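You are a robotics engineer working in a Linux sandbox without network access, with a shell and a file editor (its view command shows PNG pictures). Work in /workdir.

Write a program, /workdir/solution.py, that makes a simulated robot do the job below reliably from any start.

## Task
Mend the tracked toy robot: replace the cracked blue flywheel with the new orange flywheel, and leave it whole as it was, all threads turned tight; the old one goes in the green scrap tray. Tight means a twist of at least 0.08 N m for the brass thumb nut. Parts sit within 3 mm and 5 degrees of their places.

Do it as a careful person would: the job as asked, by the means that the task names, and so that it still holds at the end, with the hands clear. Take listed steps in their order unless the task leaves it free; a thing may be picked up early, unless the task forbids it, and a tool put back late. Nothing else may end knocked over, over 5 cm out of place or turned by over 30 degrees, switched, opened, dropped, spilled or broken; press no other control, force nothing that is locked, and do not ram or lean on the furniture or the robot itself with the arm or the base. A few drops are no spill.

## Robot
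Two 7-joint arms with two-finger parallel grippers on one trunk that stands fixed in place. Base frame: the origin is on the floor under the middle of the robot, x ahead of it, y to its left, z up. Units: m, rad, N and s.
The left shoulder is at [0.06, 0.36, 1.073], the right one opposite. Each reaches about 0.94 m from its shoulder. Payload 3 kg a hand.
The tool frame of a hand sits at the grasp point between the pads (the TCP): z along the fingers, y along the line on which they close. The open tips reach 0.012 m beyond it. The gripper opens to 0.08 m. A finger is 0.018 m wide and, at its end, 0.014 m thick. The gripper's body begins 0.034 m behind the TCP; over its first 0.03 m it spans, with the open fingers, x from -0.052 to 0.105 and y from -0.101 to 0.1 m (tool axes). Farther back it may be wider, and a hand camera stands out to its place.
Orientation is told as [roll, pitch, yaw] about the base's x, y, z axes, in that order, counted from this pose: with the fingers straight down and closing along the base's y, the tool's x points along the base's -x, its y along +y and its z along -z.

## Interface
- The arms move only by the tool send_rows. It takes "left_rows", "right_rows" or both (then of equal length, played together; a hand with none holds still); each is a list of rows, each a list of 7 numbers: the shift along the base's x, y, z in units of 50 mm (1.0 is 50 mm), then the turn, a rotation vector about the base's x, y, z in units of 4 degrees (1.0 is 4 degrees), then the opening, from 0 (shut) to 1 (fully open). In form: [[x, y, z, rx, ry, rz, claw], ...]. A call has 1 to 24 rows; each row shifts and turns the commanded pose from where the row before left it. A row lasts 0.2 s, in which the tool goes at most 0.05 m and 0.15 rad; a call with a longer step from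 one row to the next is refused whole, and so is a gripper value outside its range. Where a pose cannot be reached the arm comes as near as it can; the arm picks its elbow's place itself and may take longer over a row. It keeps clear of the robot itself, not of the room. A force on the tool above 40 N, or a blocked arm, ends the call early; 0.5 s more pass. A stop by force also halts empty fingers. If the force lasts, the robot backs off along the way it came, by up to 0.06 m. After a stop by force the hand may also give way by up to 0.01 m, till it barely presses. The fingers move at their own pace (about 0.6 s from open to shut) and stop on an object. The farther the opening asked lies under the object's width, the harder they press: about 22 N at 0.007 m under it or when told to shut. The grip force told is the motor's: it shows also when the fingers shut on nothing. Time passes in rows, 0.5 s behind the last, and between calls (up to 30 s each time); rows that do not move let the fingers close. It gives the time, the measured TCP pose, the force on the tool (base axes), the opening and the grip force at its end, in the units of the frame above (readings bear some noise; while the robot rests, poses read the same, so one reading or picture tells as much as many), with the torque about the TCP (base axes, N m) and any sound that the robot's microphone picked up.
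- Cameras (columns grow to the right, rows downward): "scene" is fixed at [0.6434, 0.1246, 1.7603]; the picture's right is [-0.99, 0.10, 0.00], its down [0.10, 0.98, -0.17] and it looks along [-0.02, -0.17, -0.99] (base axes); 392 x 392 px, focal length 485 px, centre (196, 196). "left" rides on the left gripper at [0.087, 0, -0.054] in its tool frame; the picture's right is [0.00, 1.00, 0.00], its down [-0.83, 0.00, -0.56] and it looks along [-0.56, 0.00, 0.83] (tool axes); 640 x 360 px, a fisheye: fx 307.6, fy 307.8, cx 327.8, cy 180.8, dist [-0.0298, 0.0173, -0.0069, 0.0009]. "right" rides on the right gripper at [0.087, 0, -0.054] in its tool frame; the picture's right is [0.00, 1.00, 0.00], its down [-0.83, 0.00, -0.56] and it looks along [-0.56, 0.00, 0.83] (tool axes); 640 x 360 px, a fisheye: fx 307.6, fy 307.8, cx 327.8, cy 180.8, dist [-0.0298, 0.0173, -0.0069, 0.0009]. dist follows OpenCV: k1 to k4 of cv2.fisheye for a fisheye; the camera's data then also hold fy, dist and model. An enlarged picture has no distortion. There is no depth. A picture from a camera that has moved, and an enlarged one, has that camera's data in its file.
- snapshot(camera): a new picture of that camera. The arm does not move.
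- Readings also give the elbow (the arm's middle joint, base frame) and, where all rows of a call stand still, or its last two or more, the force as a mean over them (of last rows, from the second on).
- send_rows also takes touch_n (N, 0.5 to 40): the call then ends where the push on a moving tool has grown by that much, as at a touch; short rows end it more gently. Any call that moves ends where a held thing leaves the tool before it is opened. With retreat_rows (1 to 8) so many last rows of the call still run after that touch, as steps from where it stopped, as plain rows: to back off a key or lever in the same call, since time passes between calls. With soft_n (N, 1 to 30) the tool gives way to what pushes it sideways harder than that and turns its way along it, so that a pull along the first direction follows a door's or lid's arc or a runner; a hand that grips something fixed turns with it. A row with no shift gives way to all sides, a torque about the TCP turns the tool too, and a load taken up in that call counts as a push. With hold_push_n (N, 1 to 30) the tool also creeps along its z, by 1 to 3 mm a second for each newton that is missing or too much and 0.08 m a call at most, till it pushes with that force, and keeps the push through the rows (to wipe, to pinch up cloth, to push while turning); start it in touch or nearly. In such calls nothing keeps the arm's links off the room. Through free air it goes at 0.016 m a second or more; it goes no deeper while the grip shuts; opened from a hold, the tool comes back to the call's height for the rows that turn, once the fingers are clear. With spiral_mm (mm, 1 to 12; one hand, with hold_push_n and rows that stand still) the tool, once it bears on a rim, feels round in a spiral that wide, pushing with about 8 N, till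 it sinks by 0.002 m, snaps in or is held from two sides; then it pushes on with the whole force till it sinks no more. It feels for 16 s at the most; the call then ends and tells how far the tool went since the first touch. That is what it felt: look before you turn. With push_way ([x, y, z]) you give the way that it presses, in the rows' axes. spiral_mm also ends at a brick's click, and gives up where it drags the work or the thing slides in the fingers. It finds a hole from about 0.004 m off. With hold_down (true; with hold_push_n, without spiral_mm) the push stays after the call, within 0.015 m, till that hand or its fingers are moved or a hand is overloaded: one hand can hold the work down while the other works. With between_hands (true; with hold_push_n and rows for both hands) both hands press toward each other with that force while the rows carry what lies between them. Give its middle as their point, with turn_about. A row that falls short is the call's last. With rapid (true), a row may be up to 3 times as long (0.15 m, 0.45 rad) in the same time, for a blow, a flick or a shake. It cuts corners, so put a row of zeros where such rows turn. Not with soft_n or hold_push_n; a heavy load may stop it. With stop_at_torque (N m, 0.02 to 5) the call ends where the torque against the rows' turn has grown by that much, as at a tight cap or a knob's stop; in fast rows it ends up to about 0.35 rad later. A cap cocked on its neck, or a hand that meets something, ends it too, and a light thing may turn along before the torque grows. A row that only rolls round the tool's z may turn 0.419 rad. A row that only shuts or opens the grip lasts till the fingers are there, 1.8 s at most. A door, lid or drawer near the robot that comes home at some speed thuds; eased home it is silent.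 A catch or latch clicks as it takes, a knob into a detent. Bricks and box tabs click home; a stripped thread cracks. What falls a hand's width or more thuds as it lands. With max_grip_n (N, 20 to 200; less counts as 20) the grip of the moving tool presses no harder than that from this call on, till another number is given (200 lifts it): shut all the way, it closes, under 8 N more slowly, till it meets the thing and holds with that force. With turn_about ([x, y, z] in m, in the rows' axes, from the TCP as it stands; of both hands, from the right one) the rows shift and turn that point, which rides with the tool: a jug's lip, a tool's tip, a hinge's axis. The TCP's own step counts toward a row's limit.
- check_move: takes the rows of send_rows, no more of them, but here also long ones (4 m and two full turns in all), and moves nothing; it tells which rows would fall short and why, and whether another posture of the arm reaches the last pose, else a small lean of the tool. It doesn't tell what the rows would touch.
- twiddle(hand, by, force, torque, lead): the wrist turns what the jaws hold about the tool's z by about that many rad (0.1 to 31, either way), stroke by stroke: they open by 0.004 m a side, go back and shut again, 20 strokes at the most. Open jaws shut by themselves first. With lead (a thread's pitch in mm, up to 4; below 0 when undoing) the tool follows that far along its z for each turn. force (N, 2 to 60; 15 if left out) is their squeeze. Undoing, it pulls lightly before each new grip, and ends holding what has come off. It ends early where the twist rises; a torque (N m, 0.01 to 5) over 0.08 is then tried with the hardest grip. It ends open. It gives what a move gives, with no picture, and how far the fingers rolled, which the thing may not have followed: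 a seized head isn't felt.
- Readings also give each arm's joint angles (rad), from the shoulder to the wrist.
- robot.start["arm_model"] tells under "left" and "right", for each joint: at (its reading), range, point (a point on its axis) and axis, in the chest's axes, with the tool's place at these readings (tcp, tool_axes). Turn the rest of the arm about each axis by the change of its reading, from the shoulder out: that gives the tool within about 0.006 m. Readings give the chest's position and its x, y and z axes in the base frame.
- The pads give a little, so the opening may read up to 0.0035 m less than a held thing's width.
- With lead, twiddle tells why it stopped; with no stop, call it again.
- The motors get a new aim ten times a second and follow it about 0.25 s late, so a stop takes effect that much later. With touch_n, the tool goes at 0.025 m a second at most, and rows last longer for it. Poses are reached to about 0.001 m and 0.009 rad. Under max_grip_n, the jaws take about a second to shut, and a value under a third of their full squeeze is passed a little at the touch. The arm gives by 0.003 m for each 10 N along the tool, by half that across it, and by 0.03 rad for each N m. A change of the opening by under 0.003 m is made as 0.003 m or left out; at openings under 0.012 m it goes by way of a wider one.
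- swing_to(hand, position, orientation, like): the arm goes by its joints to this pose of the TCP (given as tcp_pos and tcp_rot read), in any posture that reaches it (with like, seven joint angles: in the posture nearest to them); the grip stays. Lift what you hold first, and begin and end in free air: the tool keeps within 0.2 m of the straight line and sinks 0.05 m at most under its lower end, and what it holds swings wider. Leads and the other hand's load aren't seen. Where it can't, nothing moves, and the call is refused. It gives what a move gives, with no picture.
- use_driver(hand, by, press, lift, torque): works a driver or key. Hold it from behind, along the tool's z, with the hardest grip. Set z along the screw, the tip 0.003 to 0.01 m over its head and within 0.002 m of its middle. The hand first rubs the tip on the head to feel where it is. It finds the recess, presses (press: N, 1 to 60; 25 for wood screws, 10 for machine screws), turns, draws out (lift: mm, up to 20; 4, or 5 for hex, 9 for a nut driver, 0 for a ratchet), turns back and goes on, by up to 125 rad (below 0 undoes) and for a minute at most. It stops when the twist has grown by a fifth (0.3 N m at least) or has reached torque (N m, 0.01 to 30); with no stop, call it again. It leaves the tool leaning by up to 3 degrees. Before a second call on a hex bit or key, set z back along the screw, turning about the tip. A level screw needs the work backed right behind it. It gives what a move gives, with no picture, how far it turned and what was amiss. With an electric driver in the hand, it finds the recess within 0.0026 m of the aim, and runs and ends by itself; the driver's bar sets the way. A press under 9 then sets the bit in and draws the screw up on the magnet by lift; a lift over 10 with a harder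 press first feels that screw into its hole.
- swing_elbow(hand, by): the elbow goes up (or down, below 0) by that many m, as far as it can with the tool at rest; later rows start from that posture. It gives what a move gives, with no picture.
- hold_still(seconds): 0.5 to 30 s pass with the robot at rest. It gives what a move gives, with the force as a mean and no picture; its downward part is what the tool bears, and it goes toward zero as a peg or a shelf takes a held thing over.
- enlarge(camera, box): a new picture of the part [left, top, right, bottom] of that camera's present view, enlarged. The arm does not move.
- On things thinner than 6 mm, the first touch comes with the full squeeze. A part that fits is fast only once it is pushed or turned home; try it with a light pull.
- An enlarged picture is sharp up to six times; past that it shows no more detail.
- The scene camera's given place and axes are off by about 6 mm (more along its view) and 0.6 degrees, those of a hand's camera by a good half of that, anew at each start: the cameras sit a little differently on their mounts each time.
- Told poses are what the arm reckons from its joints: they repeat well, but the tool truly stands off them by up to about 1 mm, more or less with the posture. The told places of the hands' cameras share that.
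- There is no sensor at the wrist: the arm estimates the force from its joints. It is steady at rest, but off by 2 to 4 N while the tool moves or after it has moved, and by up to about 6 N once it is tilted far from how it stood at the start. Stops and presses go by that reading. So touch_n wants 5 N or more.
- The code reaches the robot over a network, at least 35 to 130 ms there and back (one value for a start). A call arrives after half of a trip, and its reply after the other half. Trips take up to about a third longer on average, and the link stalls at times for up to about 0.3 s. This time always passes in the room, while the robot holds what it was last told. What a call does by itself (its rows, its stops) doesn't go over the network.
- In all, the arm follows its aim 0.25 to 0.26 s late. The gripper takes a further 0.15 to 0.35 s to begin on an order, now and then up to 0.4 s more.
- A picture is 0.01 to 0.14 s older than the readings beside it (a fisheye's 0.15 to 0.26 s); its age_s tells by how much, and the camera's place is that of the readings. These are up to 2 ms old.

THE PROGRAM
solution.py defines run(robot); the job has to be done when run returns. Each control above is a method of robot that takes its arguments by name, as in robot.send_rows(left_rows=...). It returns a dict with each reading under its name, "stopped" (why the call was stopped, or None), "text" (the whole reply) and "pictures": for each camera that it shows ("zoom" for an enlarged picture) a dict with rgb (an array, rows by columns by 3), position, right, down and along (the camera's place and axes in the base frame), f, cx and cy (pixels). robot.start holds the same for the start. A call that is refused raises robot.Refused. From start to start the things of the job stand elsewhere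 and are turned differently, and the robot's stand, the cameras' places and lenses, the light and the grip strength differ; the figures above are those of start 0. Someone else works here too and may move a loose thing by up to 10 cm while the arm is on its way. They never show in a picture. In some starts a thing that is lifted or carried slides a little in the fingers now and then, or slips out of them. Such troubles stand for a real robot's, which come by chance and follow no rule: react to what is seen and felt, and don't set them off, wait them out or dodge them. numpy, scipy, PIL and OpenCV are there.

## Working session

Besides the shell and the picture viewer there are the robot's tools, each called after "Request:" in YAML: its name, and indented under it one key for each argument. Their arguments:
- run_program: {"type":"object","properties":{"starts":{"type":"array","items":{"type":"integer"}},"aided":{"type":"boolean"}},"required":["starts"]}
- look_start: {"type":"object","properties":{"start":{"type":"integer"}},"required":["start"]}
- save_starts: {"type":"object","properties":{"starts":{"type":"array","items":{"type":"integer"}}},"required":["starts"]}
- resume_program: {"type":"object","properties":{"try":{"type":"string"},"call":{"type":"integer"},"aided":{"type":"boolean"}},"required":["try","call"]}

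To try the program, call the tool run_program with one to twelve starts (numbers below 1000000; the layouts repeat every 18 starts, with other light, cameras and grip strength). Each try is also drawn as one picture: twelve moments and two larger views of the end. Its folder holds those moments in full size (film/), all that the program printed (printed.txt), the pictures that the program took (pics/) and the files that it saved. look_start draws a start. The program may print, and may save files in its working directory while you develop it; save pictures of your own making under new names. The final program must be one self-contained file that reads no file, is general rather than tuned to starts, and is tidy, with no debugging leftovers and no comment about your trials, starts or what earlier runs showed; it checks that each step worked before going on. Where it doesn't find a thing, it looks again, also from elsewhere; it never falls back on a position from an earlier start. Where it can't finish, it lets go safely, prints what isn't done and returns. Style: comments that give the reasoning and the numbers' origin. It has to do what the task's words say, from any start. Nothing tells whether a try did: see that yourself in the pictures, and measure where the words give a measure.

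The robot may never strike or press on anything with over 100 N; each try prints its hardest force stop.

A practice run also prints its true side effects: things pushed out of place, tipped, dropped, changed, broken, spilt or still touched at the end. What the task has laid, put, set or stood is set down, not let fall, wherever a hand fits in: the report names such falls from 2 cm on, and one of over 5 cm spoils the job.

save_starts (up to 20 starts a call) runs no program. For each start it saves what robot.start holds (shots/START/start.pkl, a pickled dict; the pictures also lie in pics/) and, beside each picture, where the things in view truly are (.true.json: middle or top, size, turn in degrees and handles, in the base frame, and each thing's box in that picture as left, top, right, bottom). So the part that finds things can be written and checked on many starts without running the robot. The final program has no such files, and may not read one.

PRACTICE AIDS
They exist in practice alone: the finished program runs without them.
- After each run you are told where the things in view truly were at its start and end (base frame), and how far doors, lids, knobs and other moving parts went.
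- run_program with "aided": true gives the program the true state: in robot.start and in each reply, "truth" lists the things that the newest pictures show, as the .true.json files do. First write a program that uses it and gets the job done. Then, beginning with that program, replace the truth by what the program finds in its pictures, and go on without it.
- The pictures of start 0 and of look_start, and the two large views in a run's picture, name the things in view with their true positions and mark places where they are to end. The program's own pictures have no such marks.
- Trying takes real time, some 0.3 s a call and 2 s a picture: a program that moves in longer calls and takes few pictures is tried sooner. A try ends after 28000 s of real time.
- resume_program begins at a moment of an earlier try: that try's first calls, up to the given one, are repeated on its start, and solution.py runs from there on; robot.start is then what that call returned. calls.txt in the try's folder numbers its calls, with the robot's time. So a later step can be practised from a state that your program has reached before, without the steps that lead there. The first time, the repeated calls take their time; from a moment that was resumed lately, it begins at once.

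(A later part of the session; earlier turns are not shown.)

Request:
run_program:
  starts: [0]
  aided: true

```text
start 0: the program ran to its end; ended at 320 s after 263 calls; force stops 0; side effects: none; picture: runs/013_start0/film.png
truly, at the start (base frame, m): tracked toy robot middle [0.819, -0.135, 0.833], turned -117.0 degrees; orange flywheel middle [0.726, 0.2, 0.805], turned 54.0 degrees; brass thumb nut middle [0.821, -0.131, 0.863], turned -117.0 degrees; cracked blue flywheel middle [0.821, -0.131, 0.851], turned -117.0 degrees; green scrap tray top [0.693, -0.004, 0.804], turned 94.0 degrees; green scrap tray middle [0.693, -0.004, 0.813], turned 94.0 degrees
truly, at the end (base frame, m): tracked toy robot middle [0.818, -0.134, 0.833], turned -117.0 degrees; orange flywheel middle [0.819, -0.13, 0.851], turned 57.0 degrees; brass thumb nut middle [0.882, -0.089, 0.807], turned 156.0 degrees; cracked blue flywheel middle [0.692, -0.004, 0.809], turned -116.0 degrees; green scrap tray top [0.692, -0.003, 0.804], turned 94.0 degrees
truly, parts that move: red score dial turns from 0 (shut) to 200 (open) degrees: 0 at the start, 0 to 0 on the way, 0 at the end; blue score dial turns from 0 (shut) to 200 (open) degrees: 0 at the start, 0 to 0 on the way, 0 at the end; white flipper toy robot rear wheels turns from 0 (shut) to 360 (open) degrees: -0 at the start, -0 to -0 on the way, -0 at the end; white flipper toy robot front wheels turns from 0 (shut) to 360 (open) degrees: -0 at the start, -0 to -0 on the way, -0 at the end; grey scoop of the white robot turns from 0 (shut) to 70 (open) degrees: -0 at the start, -0 to -0 on the way, -0 at the end
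, 0.0, 0.18] Fz=-0.2 gap=0.0232 gf=21.6 | nut [0.703, -0.134, 0.837] 153.0 1 | toy [0.818, -0.134, 0.833] -117.0 0
281 carried right p=[0.8198, -0.1275, 0.8983] r=[0.003, 0.0, 0.18] Fz=0.0 gap=0.0232 gf=22.0 | nut [0.82, -0.128, 0.89] 153.0 1 | toy [0.818, -0.134, 0.833] -117.0 0
284 try right p=[0.8205, -0.1276, 0.8814] r=[0.003, -0.004, 0.18] Fz=9.5 gap=0.0232 gf=21.6 | nut [0.821, -0.128, 0.874] 153.0 1 | toy [0.818, -0.134, 0.833] -117.0 0
286 carried right p=[0.82, -0.1278, 0.898] r=[0.003, 0.0, 0.18] Fz=-1.8 gap=0.0232 gf=22.0 | nut [0.82, -0.128, 0.891] 153.0 1 | toy [0.818, -0.134, 0.833] -117.0 0
289 try right p=[0.8197, -0.1267, 0.8812] r=[0.004, -0.005, 0.18] Fz=9.9 gap=0.0232 gf=21.9 | nut [0.82, -0.127, 0.874] 153.0 1 | toy [0.818, -0.134, 0.833] -117.0 0
292 carried right p=[0.8204, -0.1279, 0.8982] r=[0.004, 0.0, 0.18] Fz=-0.9 gap=0.023 gf=21.8 | nut [0.82, -0.128, 0.891] 153.0 1 | toy [0.818, -0.134, 0.833] -117.0 0
295 try right p=[0.8211, -0.1287, 0.8812] r=[0.004, -0.003, 0.18] Fz=9.1 gap=0.023 gf=22.0 | nut [0.821, -0.129, 0.874] 153.0 2 | toy [0.818, -0.134, 0.833] -117.0 0
297 carried right p=[0.8198, -0.1274, 0.8977] r=[0.003, 0.0, 0.18] Fz=-0.7 gap=0.023 gf=22.4 | nut [0.82, -0.128, 0.891] 153.0 2 | toy [0.818, -0.134, 0.833] -117.0 0
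300 try right p=[0.8216, -0.126, 0.8813] r=[0.003, -0.005, 0.18] Fz=9.5 gap=0.0227 gf=22.2 | nut [0.822, -0.126, 0.874] 147.0 2 | toy [0.818, -0.134, 0.833] -117.0 0
302 carried right p=[0.8199, -0.1272, 0.8984] r=[0.004, 0.0, 0.179] Fz=-1.3 gap=0.0227 gf=21.6 | nut [0.82, -0.128, 0.891] 147.0 2 | toy [0.818, -0.134, 0.833] -117.0 0
305 try right p=[0.8199, -0.1268, 0.8813] r=[0.003, -0.003, 0.18] Fz=8.0 gap=0.0227 gf=21.6 | nut [0.82, -0.127, 0.874] 147.0 2 | toy [0.818, -0.134, 0.833] -117.0 0
308 carried right p=[0.8198, -0.1279, 0.8984] r=[0.004, 0.0, 0.18] Fz=-0.5 gap=0.0227 gf=21.9 | nut [0.82, -0.128, 0.891] 147.0 2 | toy [0.818, -0.134, 0.833] -117.0 0
311 try right p=[0.821, -0.1276, 0.8814] r=[0.004, -0.004, 0.18] Fz=6.8 gap=0.0227 gf=21.8 | nut [0.821, -0.128, 0.874] 147.0 2 | toy [0.818, -0.134, 0.833] -117.0 0
AGAIN no entry
plan nut (np.float64(2.19), 'right', np.float64(0.0), np.float64(1.22), np.float64(1.22), array([ 0.82004296, -0.12999047,  0.869     ]))
315 MOVED right p=[0.8216, -0.1271, 0.9336] r=[0.002, 0.0, 1.227] Fz=-1.3 gap=0.0378 gf=0.1 | nut [0.882, -0.089, 0.807] 156.0 0
AGAIN moved
plan nut None
plan nut None
AGAIN no plan
plan nut None
plan nut None
AGAIN no plan
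GIVE UP
```

```bash
cd /workdir; D=$(ls -d runs/* | tail -1); cat $D/printed.txt | grep -v stroke | cut -c1-220; ls $D | head
```

```text
plan nut (np.float64(2.58), 'right', np.float64(0.0), np.float64(0.17), np.float64(0.17), array([ 0.703, -0.135,  0.807]))
146 gripped right p=[0.8192, -0.1306, 0.8771] r=[0.0, 0.0, 0.173] Fz=0.3 gap=0.0232 gf=22.1 | nut [0.82, -0.131, 0.869] 154.0 0 | toy [0.818, -0.135, 0.833] -117.0 0
147 lifted right p=[0.8194, -0.1305, 0.9077] r=[0.0, 0.0, 0.173] Fz=-0.4 gap=0.0232 gf=22.1 | nut [0.82, -0.131, 0.9] 154.0 0 | toy [0.818, -0.135, 0.833] -117.0 0
149 carried right p=[0.7023, -0.1347, 0.8985] r=[-0.002, -0.002, 0.173] Fz=-0.7 gap=0.0232 gf=21.6 | nut [0.703, -0.135, 0.891] 154.0 0 | toy [0.818, -0.135, 0.833] -117.0 0
153 laid right p=[0.7026, -0.1346, 0.815] r=[0.0, 0.0, 0.173] Fz=4.0 gap=0.0232 gf=22.0 | nut [0.703, -0.135, 0.807] 154.0 0
156 left right p=[0.7022, -0.1347, 0.8641] r=[0.0, -0.002, 0.173] Fz=-0.6 gap=0.0321 gf=0.0 | nut [0.703, -0.135, 0.807] 154.0 0 | toy [0.818, -0.135, 0.833] -117.0 0
plan blue (np.float64(1.26), 'right', np.float64(0.0), np.float64(0.87), np.float64(0.87), array([ 0.693, -0.004,  0.809]))
164 gripped right p=[0.8192, -0.1304, 0.8584] r=[0.0, -0.002, 0.874] Fz=0.0 gap=0.0459 gf=21.8 | blue [0.819, -0.131, 0.851] -116.0 0 | toy [0.818, -0.135, 0.833] -117.0 0
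165 lifted right p=[0.8193, -0.1303, 0.8884] r=[0.0, -0.003, 0.874] Fz=-1.1 gap=0.0459 gf=21.8 | blue [0.819, -0.131, 0.881] -116.0 0 | toy [0.818, -0.135, 0.833] -117.0 0
169 carried right p=[0.6926, -0.0039, 0.8986] r=[0.0, -0.002, 0.874] Fz=-1.1 gap=0.0459 gf=22.3 | blue [0.693, -0.005, 0.892] -116.0 0 | toy [0.818, -0.135, 0.833] -117.0 0
173 laid right p=[0.6928, -0.0038, 0.8162] r=[0.0, -0.002, 0.874] Fz=5.5 gap=0.0459 gf=21.9 | blue [0.693, -0.004, 0.809] -116.0 0
177 left right p=[0.6921, -0.0031, 0.8655] r=[0.0, -0.003, 0.874] Fz=-0.7 gap=0.0559 gf=0.0 | blue [0.692, -0.004, 0.809] -116.0 0 | toy [0.818, -0.135, 0.833] -117.0 0
plan orange None
plan orange (np.float64(2.38), 'left', np.float64(0.0), np.float64(-1.57), np.float64(-1.57), array([0.682, 0.125, 0.805]))
227 gripped left p=[0.7218, 0.2, 0.8141] r=[0.002, 0.002, -1.569] Fz=2.1 gap=0.047 gf=22.2 | orange [0.721, 0.2, 0.805] 53.0 0 | toy [0.818, -0.135, 0.833] -117.0 0
228 lifted left p=[0.7217, 0.1995, 0.8446] r=[0.002, 0.002, -1.569] Fz=-1.0 gap=0.047 gf=21.9 | orange [0.721, 0.2, 0.835] 53.0 0 | toy [0.818, -0.135, 0.833] -117.0 0
231 carried left p=[0.6776, 0.1253, 0.9009] r=[-0.005, -0.002, -1.569] Fz=0.9 gap=0.047 gf=21.5 | orange [0.676, 0.125, 0.892] 53.0 1 | toy [0.818, -0.135, 0.833] -117.0 0
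235 laid left p=[0.6776, 0.1242, 0.8142] r=[0.002, -0.002, -1.569] Fz=5.9 gap=0.0464 gf=20.9 | orange [0.677, 0.125, 0.805] 50.0 0
238 left left p=[0.6774, 0.1253, 0.8638] r=[0.004, -0.002, -1.569] Fz=0.5 gap=0.0564 gf=0.2 | orange [0.677, 0.125, 0.805] 50.0 0 | toy [0.818, -0.135, 0.833] -117.0 0
AGAIN relayed
plan orange (np.float64(1.64), 'right', np.float64(0.0), np.float64(1.4), np.float64(1.62), array([ 0.82004296, -0.13099047,  0.851     ]))
254 gripped right p=[0.6771, 0.1264, 0.8122] r=[0.0, 0.0, 1.398] Fz=3.3 gap=0.0473 gf=22.0 | orange [0.677, 0.125, 0.805] 50.0 0 | toy [0.818, -0.135, 0.833] -117.0 0
256 lifted right p=[0.677, 0.1265, 0.8414] r=[0.0, 0.0, 1.398] Fz=-1.2 gap=0.0473 gf=21.5 | orange [0.677, 0.125, 0.834] 50.0 0 | toy [0.818, -0.135, 0.833] -117.0 0
259 carried right p=[0.8196, -0.1302, 0.9223] r=[0.003, 0.002, 1.625] Fz=-0.9 gap=0.047 gf=21.4 | orange [0.82, -0.132, 0.914] 58.0 0 | toy [0.818, -0.135, 0.833] -117.0 0
263 try right p=[0.8195, -0.1285, 0.8739] r=[0.002, 0.002, 1.623] Fz=-0.7 gap=0.047 gf=21.3 | orange [0.82, -0.13, 0.866] 58.0 0 | toy [0.817, -0.134, 0.833] -117.0 0
265 seated right p=[0.8198, -0.1285, 0.8591] r=[0.0, 0.004, 1.624] Fz=4.9 gap=0.047 gf=21.4 | orange [0.82, -0.13, 0.851] 57.0 0 | toy [0.818, -0.134, 0.833] -117.0 0
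268 mounted right p=[0.8197, -0.1285, 0.9023] r=[0.002, 0.004, 1.624] Fz=-1.2 gap=0.0581 gf=0.1 | orange [0.82, -0.13, 0.851] 57.0 0 | toy [0.818, -0.134, 0.833] -117.0 0
plan nut (np.float64(2.42), 'right', np.float64(0.0), np.float64(0.17), np.float64(0.17), array([ 0.82004296, -0.12999047,  0.869     ]))
276 gripped right p=[0.7029, -0.1329, 0.8142] r=[0.003, 0.0, 0.18] Fz=0.7 gap=0.0232 gf=22.0 | nut [0.703, -0.133, 0.807] 153.0 1 | toy [0.818, -0.134, 0.833] -117.0 0
278 lifted right p=[0.703, -0.1333, 0.8442] r=[0.003, 0.0, 0.18] Fz=-0.2 gap=0.0232 gf=21.6 | nut [0.703, -0.134, 0.837] 153.0 1 | toy [0.818, -0.134, 0.833] -117.0 0
281 carried right p=[0.8198, -0.1275, 0.8983] r=[0.003, 0.0, 0.18] Fz=0.0 gap=0.0232 gf=22.0 | nut [0.82, -0.128, 0.89] 153.0 1 | toy [0.818, -0.134, 0.833] -117.0 0
284 try right p=[0.8205, -0.1276, 0.8814] r=[0.003, -0.004, 0.18] Fz=9.5 gap=0.0232 gf=21.6 | nut [0.821, -0.128, 0.874] 153.0 1 | toy [0.818, -0.134, 0.833] -117.0 0
286 carried right p=[0.82, -0.1278, 0.898] r=[0.003, 0.0, 0.18] Fz=-1.8 gap=0.0232 gf=22.0 | nut [0.82, -0.128, 0.891] 153.0 1 | toy [0.818, -0.134, 0.833] -117.0 0
289 try right p=[0.8197, -0.1267, 0.8812] r=[0.004, -0.005, 0.18] Fz=9.9 gap=0.0232 gf=21.9 | nut [0.82, -0.127, 0.874] 153.0 1 | toy [0.818, -0.134, 0.833] -117.0 0
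292 carried right p=[0.8204, -0.1279, 0.8982] r=[0.004, 0.0, 0.18] Fz=-0.9 gap=0.023 gf=21.8 | nut [0.82, -0.128, 0.891] 153.0 1 | toy [0.818, -0.134, 0.833] -117.0 0
295 try right p=[0.8211, -0.1287, 0.8812] r=[0.004, -0.003, 0.18] Fz=9.1 gap=0.023 gf=22.0 | nut [0.821, -0.129, 0.874] 153.0 2 | toy [0.818, -0.134, 0.833] -117.0 0
297 carried right p=[0.8198, -0.1274, 0.8977] r=[0.003, 0.0, 0.18] Fz=-0.7 gap=0.023 gf=22.4 | nut [0.82, -0.128, 0.891] 153.0 2 | toy [0.818, -0.134, 0.833] -117.0 0
300 try right p=[0.8216, -0.126, 0.8813] r=[0.003, -0.005, 0.18] Fz=9.5 gap=0.0227 gf=22.2 | nut [0.822, -0.126, 0.874] 147.0 2 | toy [0.818, -0.134, 0.833] -117.0 0
302 carried right p=[0.8199, -0.1272, 0.8984] r=[0.004, 0.0, 0.179] Fz=-1.3 gap=0.0227 gf=21.6 | nut [0.82, -0.128, 0.891] 147.0 2 | toy [0.818, -0.134, 0.833] -117.0 0
305 try right p=[0.8199, -0.1268, 0.8813] r=[0.003, -0.003, 0.18] Fz=8.0 gap=0.0227 gf=21.6 | nut [0.82, -0.127, 0.874] 147.0 2 | toy [0.818, -0.134, 0.833] -117.0 0
308 carried right p=[0.8198, -0.1279, 0.8984] r=[0.004, 0.0, 0.18] Fz=-0.5 gap=0.0227 gf=21.9 | nut [0.82, -0.128, 0.891] 147.0 2 | toy [0.818, -0.134, 0.833] -117.0 0
311 try right p=[0.821, -0.1276, 0.8814] r=[0.004, -0.004, 0.18] Fz=6.8 gap=0.0227 gf=21.8 | nut [0.821, -0.128, 0.874] 147.0 2 | toy [0.818, -0.134, 0.833] -117.0 0
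AGAIN no entry
plan nut (np.float64(2.19), 'right', np.float64(0.0), np.float64(1.22), np.float64(1.22), array([ 0.82004296, -0.12999047,  0.869     ]))
315 MOVED right p=[0.8216, -0.1271, 0.9336] r=[0.002, 0.0, 1.227] Fz=-1.3 gap=0.0378 gf=0.1 | nut [0.882, -0.089, 0.807] 156.0 0
AGAIN moved
plan nut None
plan nut None
AGAIN no plan
plan nut None
plan nut None
AGAIN no plan
GIVE UP
calls.txt
film
film.png
log.jsonl
p001.png
p002.png
p003.png
p004.png
p005.png
p006.png
```

```bash
cd /workdir; ls; ls dev runs; cat dev/aided.py
```

```text
dev
pics
runs
shots
solution.py
start0
dev:
aided.py
lib0.py
lib1.py
mont.py
reach.py
scenes0.png
scenes1.png
t.png
t2.png
tile.py

runs:
002_start1
003_start1
004_start1
005_start1
006_start1
007_start1
008_start0
009_start1
010_start1
011_start1
012_start1
013_start0
import json
import numpy as np, cv2
from scipy.spatial.transform import Rotation
DOWN=np.diag([-1.,1.,-1.]); UP=np.array([0,0,1.])
NAMES={'nut':'brass thumb nut','blue':'cracked blue flywheel','orange':'orange flywheel','tray':'green scrap tray','toy':'tracked toy robot','cup':'trophy cup'}
def tool_axes(rpy): return Rotation.from_euler('xyz',rpy).as_matrix()@DOWN
def wrap(a,period=2*np.pi): return (a+period/2)%period-period/2
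def heading(a): return np.array([np.cos(a),np.sin(a),0.])
class Again(Exception): pass
class Hand:
    def __init__(s,job,name):
        s.job=job; s.robot=job.robot; s.name=name; s.side=1 if name=='left' else -1
        s.shoulder=np.array([0.06,0.36*s.side,1.073])
        s.pos=s.get('tcp_pos'); s.rpy=s.get('tcp_rot'); s.gap=0.08; s.parked=False
        s.cam=job.robot.start['pictures'][name]
        s.calibrated=False
    def get(s,k): return np.array(s.job.r[s.name+'_'+k],float)
    def resync(s):
        s.pos=s.get('tcp_pos'); m=s.get('tcp_rot'); m[2]=s.rpy[2]+wrap(m[2]-s.rpy[2]); s.rpy=m
    def move(s,pos=None,rpy=None,step=0.04,astep=None,still=0,**k):
        pos=s.pos if pos is None else np.array(pos,float); rpy=s.rpy if rpy is None else np.array(rpy,float)
        d=np.linalg.norm(pos-s.pos)
        if astep is None: astep=0.4 if d<1e-9 and np.allclose(rpy[:2],0) and np.allclose(s.rpy[:2],0) else 0.14
        n=int(max(1,np.ceil(d/step),np.ceil(np.abs(rpy-s.rpy).sum()/astep)))
        P=np.linspace(s.pos,pos,n+1); Q=np.linspace(s.rpy,rpy,n+1)
        P=np.vstack([P]+[P[-1:]]*still); Q=np.vstack([Q]+[Q[-1:]]*still); n+=still
        rows=[[*((P[i+1]-P[i])/0.05),*(np.degrees(Rotation.from_matrix(tool_axes(Q[i+1])@tool_axes(Q[i]).T).as_rotvec())/4),s.gap/0.08] for i in range(n)]
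        for i in range(0,n,24):
            r=s.job.r=s.robot.send_rows(**{s.name+'_rows':np.array(rows[i:i+24]).tolist()},**k)
            s.job.note(s)
            j=min(n,i+24); mid=(Q[i]+Q[j])/2
            s.pos,s.rpy=P[j],Q[j]
            if r['stopped'] or np.linalg.norm(s.get('tcp_pos')-s.pos)>0.012:
                print('STOP',s.name,r['stopped'],s.pos,s.get('tcp_pos'),[l for l in r['text'].split('\n')[15:]])
                s.rpy=mid; s.resync(); return False
        return True
    def grip(s,gap,**k):
        s.gap=gap; s.move(**k); return float(s.get('finger_gap'))
    def bearing(s,p): return np.arctan2(p[1]-s.shoulder[1],p[0]-s.shoulder[0])
    def yaws(s,p):
        b=s.bearing(p); return (b-3.45,b+1.75) if s.side>0 else (b-1.75,b+3.45)
    def spare(s,p,rpy):
        z=tool_axes(rpy)[:,2]; d=p-0.207*z-s.shoulder; a=d@z
        return 0.7194-np.hypot(a,np.linalg.norm(d-a*z)-0.088)
def hand_points(gap):
    f=[(x,s*(gap/2+y),z) for s in(1,-1) for x in(-.009,0,.009) for y,z in((0,.012),(.014,.012),(.014,-.005),(.024,-.022))]
    b=[(x,y,-.034) for x in(-.028,0,.028) for y in np.linspace(-.101,.101,15)]
    b+=[(-.052,y,-.045) for y in(-.05,-.025,0,.025,.05)]+[(x,y,-.036) for x in(.06,.08,.105) for y in(-.015,.015)]
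    return np.array(f+b)
class Job:
    def __init__(s,robot):
        s.robot=robot; s.r=robot.start; s.known={}; s.log=open('log.jsonl','w'); s.npic=0
        s.hands=[Hand(s,'left'),Hand(s,'right')]; s.T=0.8; s.note(None)
    def note(s,h,r=None):
        r=r or s.r
        for t in r.get('truth',[]):
            for k,n in NAMES.items():
                if t['name']==n and 'centre' in t:
                    old=s.known.get(k)
                    s.known[k]=t
        if h is not None:
            extra=[l for l in r['text'].split('\n') if not l.startswith(('left_','right_','chest','time_s','left joints','right joints'))]
            if extra: print(r['time_s'],'EXTRA',extra)
    def at(s,k): return np.array(s.known[k]['centre'])
    def yaw(s,k): return np.radians(s.known[k]['yaw'])
    def shot(s,h,tag,centre=None,half=0.04):
        if h=='scene':
            r=s.robot.snapshot(camera='scene'); p=r['pictures']['scene']
        elif centre is None:
            r=s.robot.snapshot(camera=h.name); p=r['pictures'][h.name]
        else:
            R=tool_axes(h.get('tcp_rot')); q=R.T@(centre-h.get('tcp_pos'))-[0.087,0,-0.054]
            v=np.array([[0,1,0],[-.827,0,-.562],[-.562,0,.827]])@q; c=h.cam
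            th=np.arctan2(np.hypot(*v[:2]),v[2]); uv=c['f']*th*v[:2]/np.hypot(*v[:2])+[c['cx'],c['cy']]
            w=min(179,max(54,c['f']*half/np.linalg.norm(v))); uv=np.clip(uv,w,[640-w,360-w])
            r=s.robot.enlarge(camera=h.name,box=[int(uv[0]-w),int(uv[1]-w),int(uv[0]+w),int(uv[1]+w)]); p=r['pictures']['zoom']
        s.note(None,r); s.npic+=1
        cv2.imwrite(f'p{s.npic:03d}.png',p['rgb'][...,::-1])
        e={'n':s.npic,'tag':tag,'cam':{k:(v.tolist() if hasattr(v,'tolist') else v) for k,v in p.items() if k!='rgb'},'truth':s.known}
        if h!='scene': e.update(hand=h.name,tcp=h.get('tcp_pos').tolist(),rot=h.get('tcp_rot').tolist(),gap=float(h.get('finger_gap')))
        s.log.write(json.dumps(e)+'\n'); s.log.flush()
    def say(s,tag,h,*ks):
        print(f"{s.r['time_s']:.0f} {tag} {h.name} p={h.get('tcp_pos').tolist()} r={h.get('tcp_rot').tolist()} Fz={h.get('force')[2]} gap={h.get('finger_gap')} gf={h.get('grasp_force')} |",' | '.join(f"{k} {s.known[k]['centre']} {s.known[k]['yaw']} {s.known[k]['tilt']}" for k in ks))
    def stud(s): return s.at('toy')*[1,1,0]-0.0045*heading(s.yaw('toy'))+[0,0,s.T+0.067]
    def obstacles(s,skip=()):
        o=[]; T=s.T; st=s.stud()
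        o+=[(*(st+d*heading(s.yaw('toy')))[:2],0.04,T+0.038) for d in(-0.025,0,0.035)]
        if 'stud' not in skip: o.append((*st[:2],0.03,T+0.07))
        c,a=s.at('tray'),s.yaw('tray')
        o+=[(*(c+0.0485*heading(a+k*np.pi/2)+u*heading(a+k*np.pi/2+np.pi/2))[:2],0.003,T+0.026) for k in range(4) for u in np.linspace(-.045,.045,16)]
        if 'cup' in s.known: o.append((*s.at('cup')[:2],0.05,T+0.105))
        for k,r,hh in(('nut',.013,.007),('blue',.03,.005),('orange',.03,.005)):
            if k not in skip and s.at(k)[2]<T+0.03: o.append((*s.at(k)[:2],r,s.at(k)[2]+hh))
        return np.array(o)
    def clearance(s,p,rpy,gap,obs):
        P=p+hand_points(gap)@tool_axes(rpy).T
        d=np.maximum(np.linalg.norm(P[:,None,:2]-obs[None,:,:2],axis=2)-obs[:,2],P[:,None,2]-obs[:,3]).min()
        return min(d,P[24:,2].min()-s.T+0.005)
    def park(s,h):
        if h.parked: return
        h.move([*h.pos[:2],max(h.pos[2],0.97)])
        h.move([0.40,0.42*h.side,1.10],[0,0,0]); h.parked=True
    def travel(s,h,p,rpy,z=0.90):
        for o in s.hands:
            if o is not h: s.park(o)
        h.parked=False
        if h.pos[2]<z: h.move([*h.pos[:2],z],step=0.02)
        if not h.move([*p[:2],max(p[2],z)],rpy): raise Again('travel')
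        if p[2]<z: h.move(p,step=0.02)
    def grip_pose(s,kind,centre,yaw,pitch):
        rpy=np.array([0,pitch,yaw]); z=tool_axes(rpy)[:,2]
        depth=(0.010 if kind=='nut' else 0.0095)-0.009*abs(np.tan(pitch))*(0 if kind=='nut' else 1)
        return centre-(depth if kind=='nut' else depth-0.0005)*z*1.0+(0 if kind=='nut' else 0.0)*UP,rpy
    def rate(s,h,kind,centre,yaw,pitch,gap,obs):
        lo,hi=h.yaws(centre)
        if not lo<=yaw<=hi: return -1e9
        p,rpy=s.grip_pose(kind,centre,yaw,pitch)
        sp=min(h.spare(p,rpy),h.spare(np.array([*p[:2],0.93]),rpy))
        if sp<0.004: return -1e9
        c=s.clearance(p,rpy,gap,obs)
        if c<0.002: return -1e9
        return min(c,0.025)*40+min(sp,0.04)*10-abs(pitch)*2-0.02*abs(yaw-(lo+hi)/2)
    def plan(s,kind,goals,goal_yaw=None,skip=()):
        c=s.at(kind); obs=s.obstacles((kind,)+(('stud',) if c[2]>s.T+0.04 else ())); obs2=s.obstacles((kind,)+skip); w=0.024 if kind=='nut' else 0.048
        best=(-1e8,); Y=np.radians(np.arange(-270,271,10.))
        for h in s.hands:
            for pitch in ((0,) if goal_yaw is not None or kind=='nut' else (0,.2,.35,.5)):
                pick=np.array([s.rate(h,kind,c,y,pitch,w+0.014,obs) if kind=='nut' or abs(wrap(y-s.yaw(kind),np.pi))<0.75 else -1e9 for y in Y])
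                if pick.max()<-1e8: continue
                for g,cost in goals:
                    if goal_yaw is None:
                        pl=np.array([s.rate(h,kind,g,y,pitch,w+0.008,obs2) for y in Y])
                        S=pick[:,None]+pl[None]-0.05*np.abs(Y[:,None]-Y[None])-cost; i,j=np.unravel_index(S.argmax(),S.shape)
                        if S[i,j]>best[0]: best=(S[i,j],h,pitch,Y[i],Y[j],g)
                    else:
                        for i in np.nonzero(pick>-1e8)[0]:
                            for k in range(-3,4):
                                y=Y[i]+wrap(goal_yaw-s.yaw(kind),np.pi)+k*np.pi
                                v=pick[i]+s.rate(h,kind,g,y,pitch,w+0.008,obs2)-0.05*abs(y-Y[i])
                                if v>best[0]: best=(v,h,pitch,Y[i],y,g)
        return best if len(best)>1 else None
    def spots(s,kind,near):
        pts=np.array([s.at(k)[:2] for k in('toy','tray','orange')]); obs=s.obstacles((kind,)); out=[]
        r=0.013 if kind=='nut' else 0.03
        for x in np.arange(pts[:,0].min()-0.01,pts[:,0].max()+0.04,0.02):
            for y in np.arange(pts[:,1].min(),pts[:,1].max()+0.1,0.02):
                c=(np.linalg.norm(obs[:,:2]-[x,y],axis=1)-obs[:,2]).min()-r
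                if np.linalg.norm(s.at('tray')[:2]-[x,y])<0.08 or c<0.03: continue
                reach=max(np.linalg.norm(h.shoulder[:2]-[x,y]) for h in near)
                if reach>0.79: continue
                out.append((np.array([x,y,s.T+(0.007 if kind=='nut' else 0.005)]),3*np.linalg.norm(s.stud()[:2]-[x,y])-10*min(c,0.05)))
        return sorted(out,key=lambda a:a[1])[:6]
    def calibrate(s,h,kind):
        if h.calibrated: return
        h.calibrated=True; c=s.at(kind); lo,hi=h.yaws(c); b=h.bearing(c)
        for yaw,pitch,up in((lo+.3,0,.06),(lo+.3+1.5,0,.06),(lo+.3+3.1,0,.06),(lo+.3+4.6,0,.06),(b-h.side*np.pi,.5,.06),(b,-.45,.07),(b,0,.15)):
            rpy=np.array([0,pitch,yaw]); p=c-up*tool_axes(rpy)[:,2]; p[2]=max(p[2],0.9)
            while h.spare(p,rpy)<0.006: p=p-0.005*heading(b)
            s.travel(h,p,rpy); h.move(still=1); s.shot(h,'cal_'+kind,s.at(kind),0.045)
    def pick(s,h,kind,yaw,pitch):
        w=0.024 if kind=='nut' else 0.048
        s.calibrate(h,'blue' if kind=='nut' and s.at('nut')[2]>s.T+0.05 else kind)
        c=s.at(kind); p,rpy=s.grip_pose(kind,c,yaw,pitch)
        h.gap=w+0.014
        s.travel(h,p+0.045*UP,rpy); s.shot(h,'wide_'+kind); s.shot(h,'hover_'+kind,c,0.045 if kind!='nut' else 0.03)
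        if np.linalg.norm(s.at(kind)-c)>0.004: s.say('MOVED',h,kind); raise Again('moved')
        ok=h.move(p,step=0.005,touch_n=8); s.shot(h,'at_'+kind,c,0.04 if kind!='nut' else 0.022)
        if not ok or np.linalg.norm(s.at(kind)-c)>0.004: s.say('MOVED late',h,kind); h.move(h.pos+0.05*UP); raise Again('moved late')
        g=h.grip(0); s.say('gripped',h,kind,'toy')
        return p,rpy
    def check(s,h,kind,tag):
        s.shot(h,tag+'_'+kind,h.get('tcp_pos')+0.006*tool_axes(h.rpy)[:,2],0.04 if kind!='nut' else 0.022); s.say(tag,h,kind,'toy')
        if h.get('finger_gap')<0.015:
            s.robot.hold_still(seconds=2); s.shot(h,'lost_'+kind); s.park(h); s.shot('scene','lost_'+kind); s.say('LOST',h,kind,'toy'); raise Again('lost')
    def lay(s,kind,goals,tray=False):
        pl=s.plan(kind,goals); print('plan',kind,pl and (round(pl[0],2),pl[1].name,*np.round(pl[2:5],2),pl[5]))
        if pl is None: raise Again('no plan')
        _,h,pitch,y0,y1,g=pl
        s.pick(h,kind,y0,pitch); h.move(h.pos+0.03*UP,step=0.006); s.check(h,kind,'lifted')
        p,rpy=s.grip_pose(kind,g,y1,pitch)
        s.travel(h,np.array([*p[:2],0.90]),rpy); s.shot(h,'wide_lay_'+kind); s.check(h,kind,'carried')
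        if tray:
            g2=np.array([*s.at('tray')[:2],g[2]])
            if np.linalg.norm(g2-g)>0.004: s.say('TRAY MOVED',h,'tray'); p,rpy=s.grip_pose(kind,g2,y1,pitch); s.travel(h,np.array([*p[:2],0.90]),rpy)
        h.move(p+0.012*UP,step=0.015); h.move(p-0.003*UP,step=0.003,touch_n=8); s.say('laid',h,kind)
        h.move(h.pos+0.002*UP); h.grip((0.024 if kind=='nut' else 0.048)+0.008); h.move(h.pos+0.05*UP,step=0.015); s.shot(h,'after_'+kind,g,0.07); s.say('left',h,kind,'toy')
    def mount(s,kind):
        seat=s.stud()+[0,0,-0.016 if kind=='orange' else 0.002]
        pl=s.plan(kind,[(seat,0)],s.yaw('toy') if kind=='orange' else None,('stud',)); print('plan',kind,pl and (round(pl[0],2),pl[1].name,*np.round(pl[2:5],2),pl[5]))
        if pl is None:
            s.lay(kind,s.spots(kind,[max(s.hands,key=lambda h:h.spare(seat,[0,0,0]))])); raise Again('relayed')
        _,h,pitch,y0,y1,g=pl
        s.pick(h,kind,y0,pitch); h.move(h.pos+0.03*UP,step=0.006); s.check(h,kind,'lifted')
        p,rpy=s.grip_pose(kind,g,y1,pitch); half=0.005 if kind=='orange' else 0.007
        for k in range(6):
            st=s.stud(); s.travel(h,st+[0,0,0.058 if kind=='orange' else 0.034],rpy); s.shot(h,'stud_'+kind,st-0.012*UP,0.03); s.check(h,kind,'carried')
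            if k==0: s.shot(h,'wide_stud_'+kind)
            st=s.stud(); off=s.at(kind)-h.get('tcp_pos')
            if k: st=st+0.0012*heading(k*2.4)
            top=st+half*UP-off
            h.move(top+0.004*UP,step=0.01); h.move(top-0.004*UP,step=0.002); s.say('try',h,kind,'toy')
            if h.get('tcp_pos')[2]<top[2]-0.002: break
            h.move(top+0.01*UP)
        else: raise Again('no entry')
        if kind=='orange':
            h.move(top-0.023*UP,step=0.004,touch_n=8); s.say('seated',h,kind,'toy'); h.move(h.pos+0.002*UP)
        h.grip((0.024 if kind=='nut' else 0.048)+0.01); h.move(h.pos+0.045*UP,step=0.015); s.shot(h,'mounted_'+kind,st-0.012*UP,0.07); s.say('mounted',h,kind,'toy')
    def screw(s,way):
        st=s.stud(); h=max(s.hands,key=lambda h:h.spare(st,[0,0,0])); s.calibrate(h,'blue')
        lo,hi=h.yaws(st); mid=(lo+hi)/2; y0,y1=mid+way*0.75*np.pi,mid-way*0.75*np.pi
        h.gap=0.036
        c=s.at('nut'); s.travel(h,c+0.05*UP,[0,0,y0]); s.shot(h,'wide_screw'); s.shot(h,'hover_screw',c-0.008*UP,0.045)
        if np.linalg.norm(s.at('nut')-c)>0.004: s.say('MOVED',h,'nut'); raise Again('moved')
        for k in range(9):
            c=s.at('nut'); h.move(c+0.010*UP,step=0.006)
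            if k%3==0: s.shot(h,'stroke',c-0.008*UP,0.04)
            if np.linalg.norm(s.at('nut')-c)>0.004: s.say('MOVED',h,'nut'); h.move(h.pos+0.05*UP); raise Again('moved')
            h.grip(0); d=0.006 if (k==0 and way<0) or (k>=7 and way>0) else 0.003
            h.move(h.pos-d*UP)
            if way>0 and k==8:
                M=[]
                for i in range(20): h.move(rpy=h.rpy-[0,0,0.1],still=1); M.append(float(h.get('moment')[2]))
                print('twist',M,np.mean(M[8:]))
            else: h.move(rpy=[0,0,y1])
            s.say('stroke',h,'nut','toy','blue' if way<0 else 'orange')
            h.move(h.pos+(d-way*0.0007)*UP); h.grip(0.036); h.move(rpy=[0,0,y0])
        h.move(h.pos+0.045*UP,step=0.015); s.shot(h,'done_screw',s.at('nut')-0.008*UP,0.07)
    def do(s):
        for h in s.hands: s.park(h)
        s.shot('scene','survey')
        for h in s.hands: s.shot(h,'survey')
        steps=[lambda:s.screw(-1),
               lambda:s.lay('nut',s.spots('nut',[max(s.hands,key=lambda h:h.spare(s.stud(),[0,0,0]))])),
               lambda:s.lay('blue',[(np.array([*s.at('tray')[:2],s.T+0.009]),0)],True),
               lambda:s.mount('orange'),lambda:s.mount('nut'),lambda:s.screw(1)]
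        for step in steps:
            for k in range(4):
                try: step(); break
                except Again as e: print('AGAIN',e)
            else: print('GIVE UP'); break
        for h in s.hands: s.park(h)
        s.shot('scene','end')
def run(robot): Job(robot).do()
```

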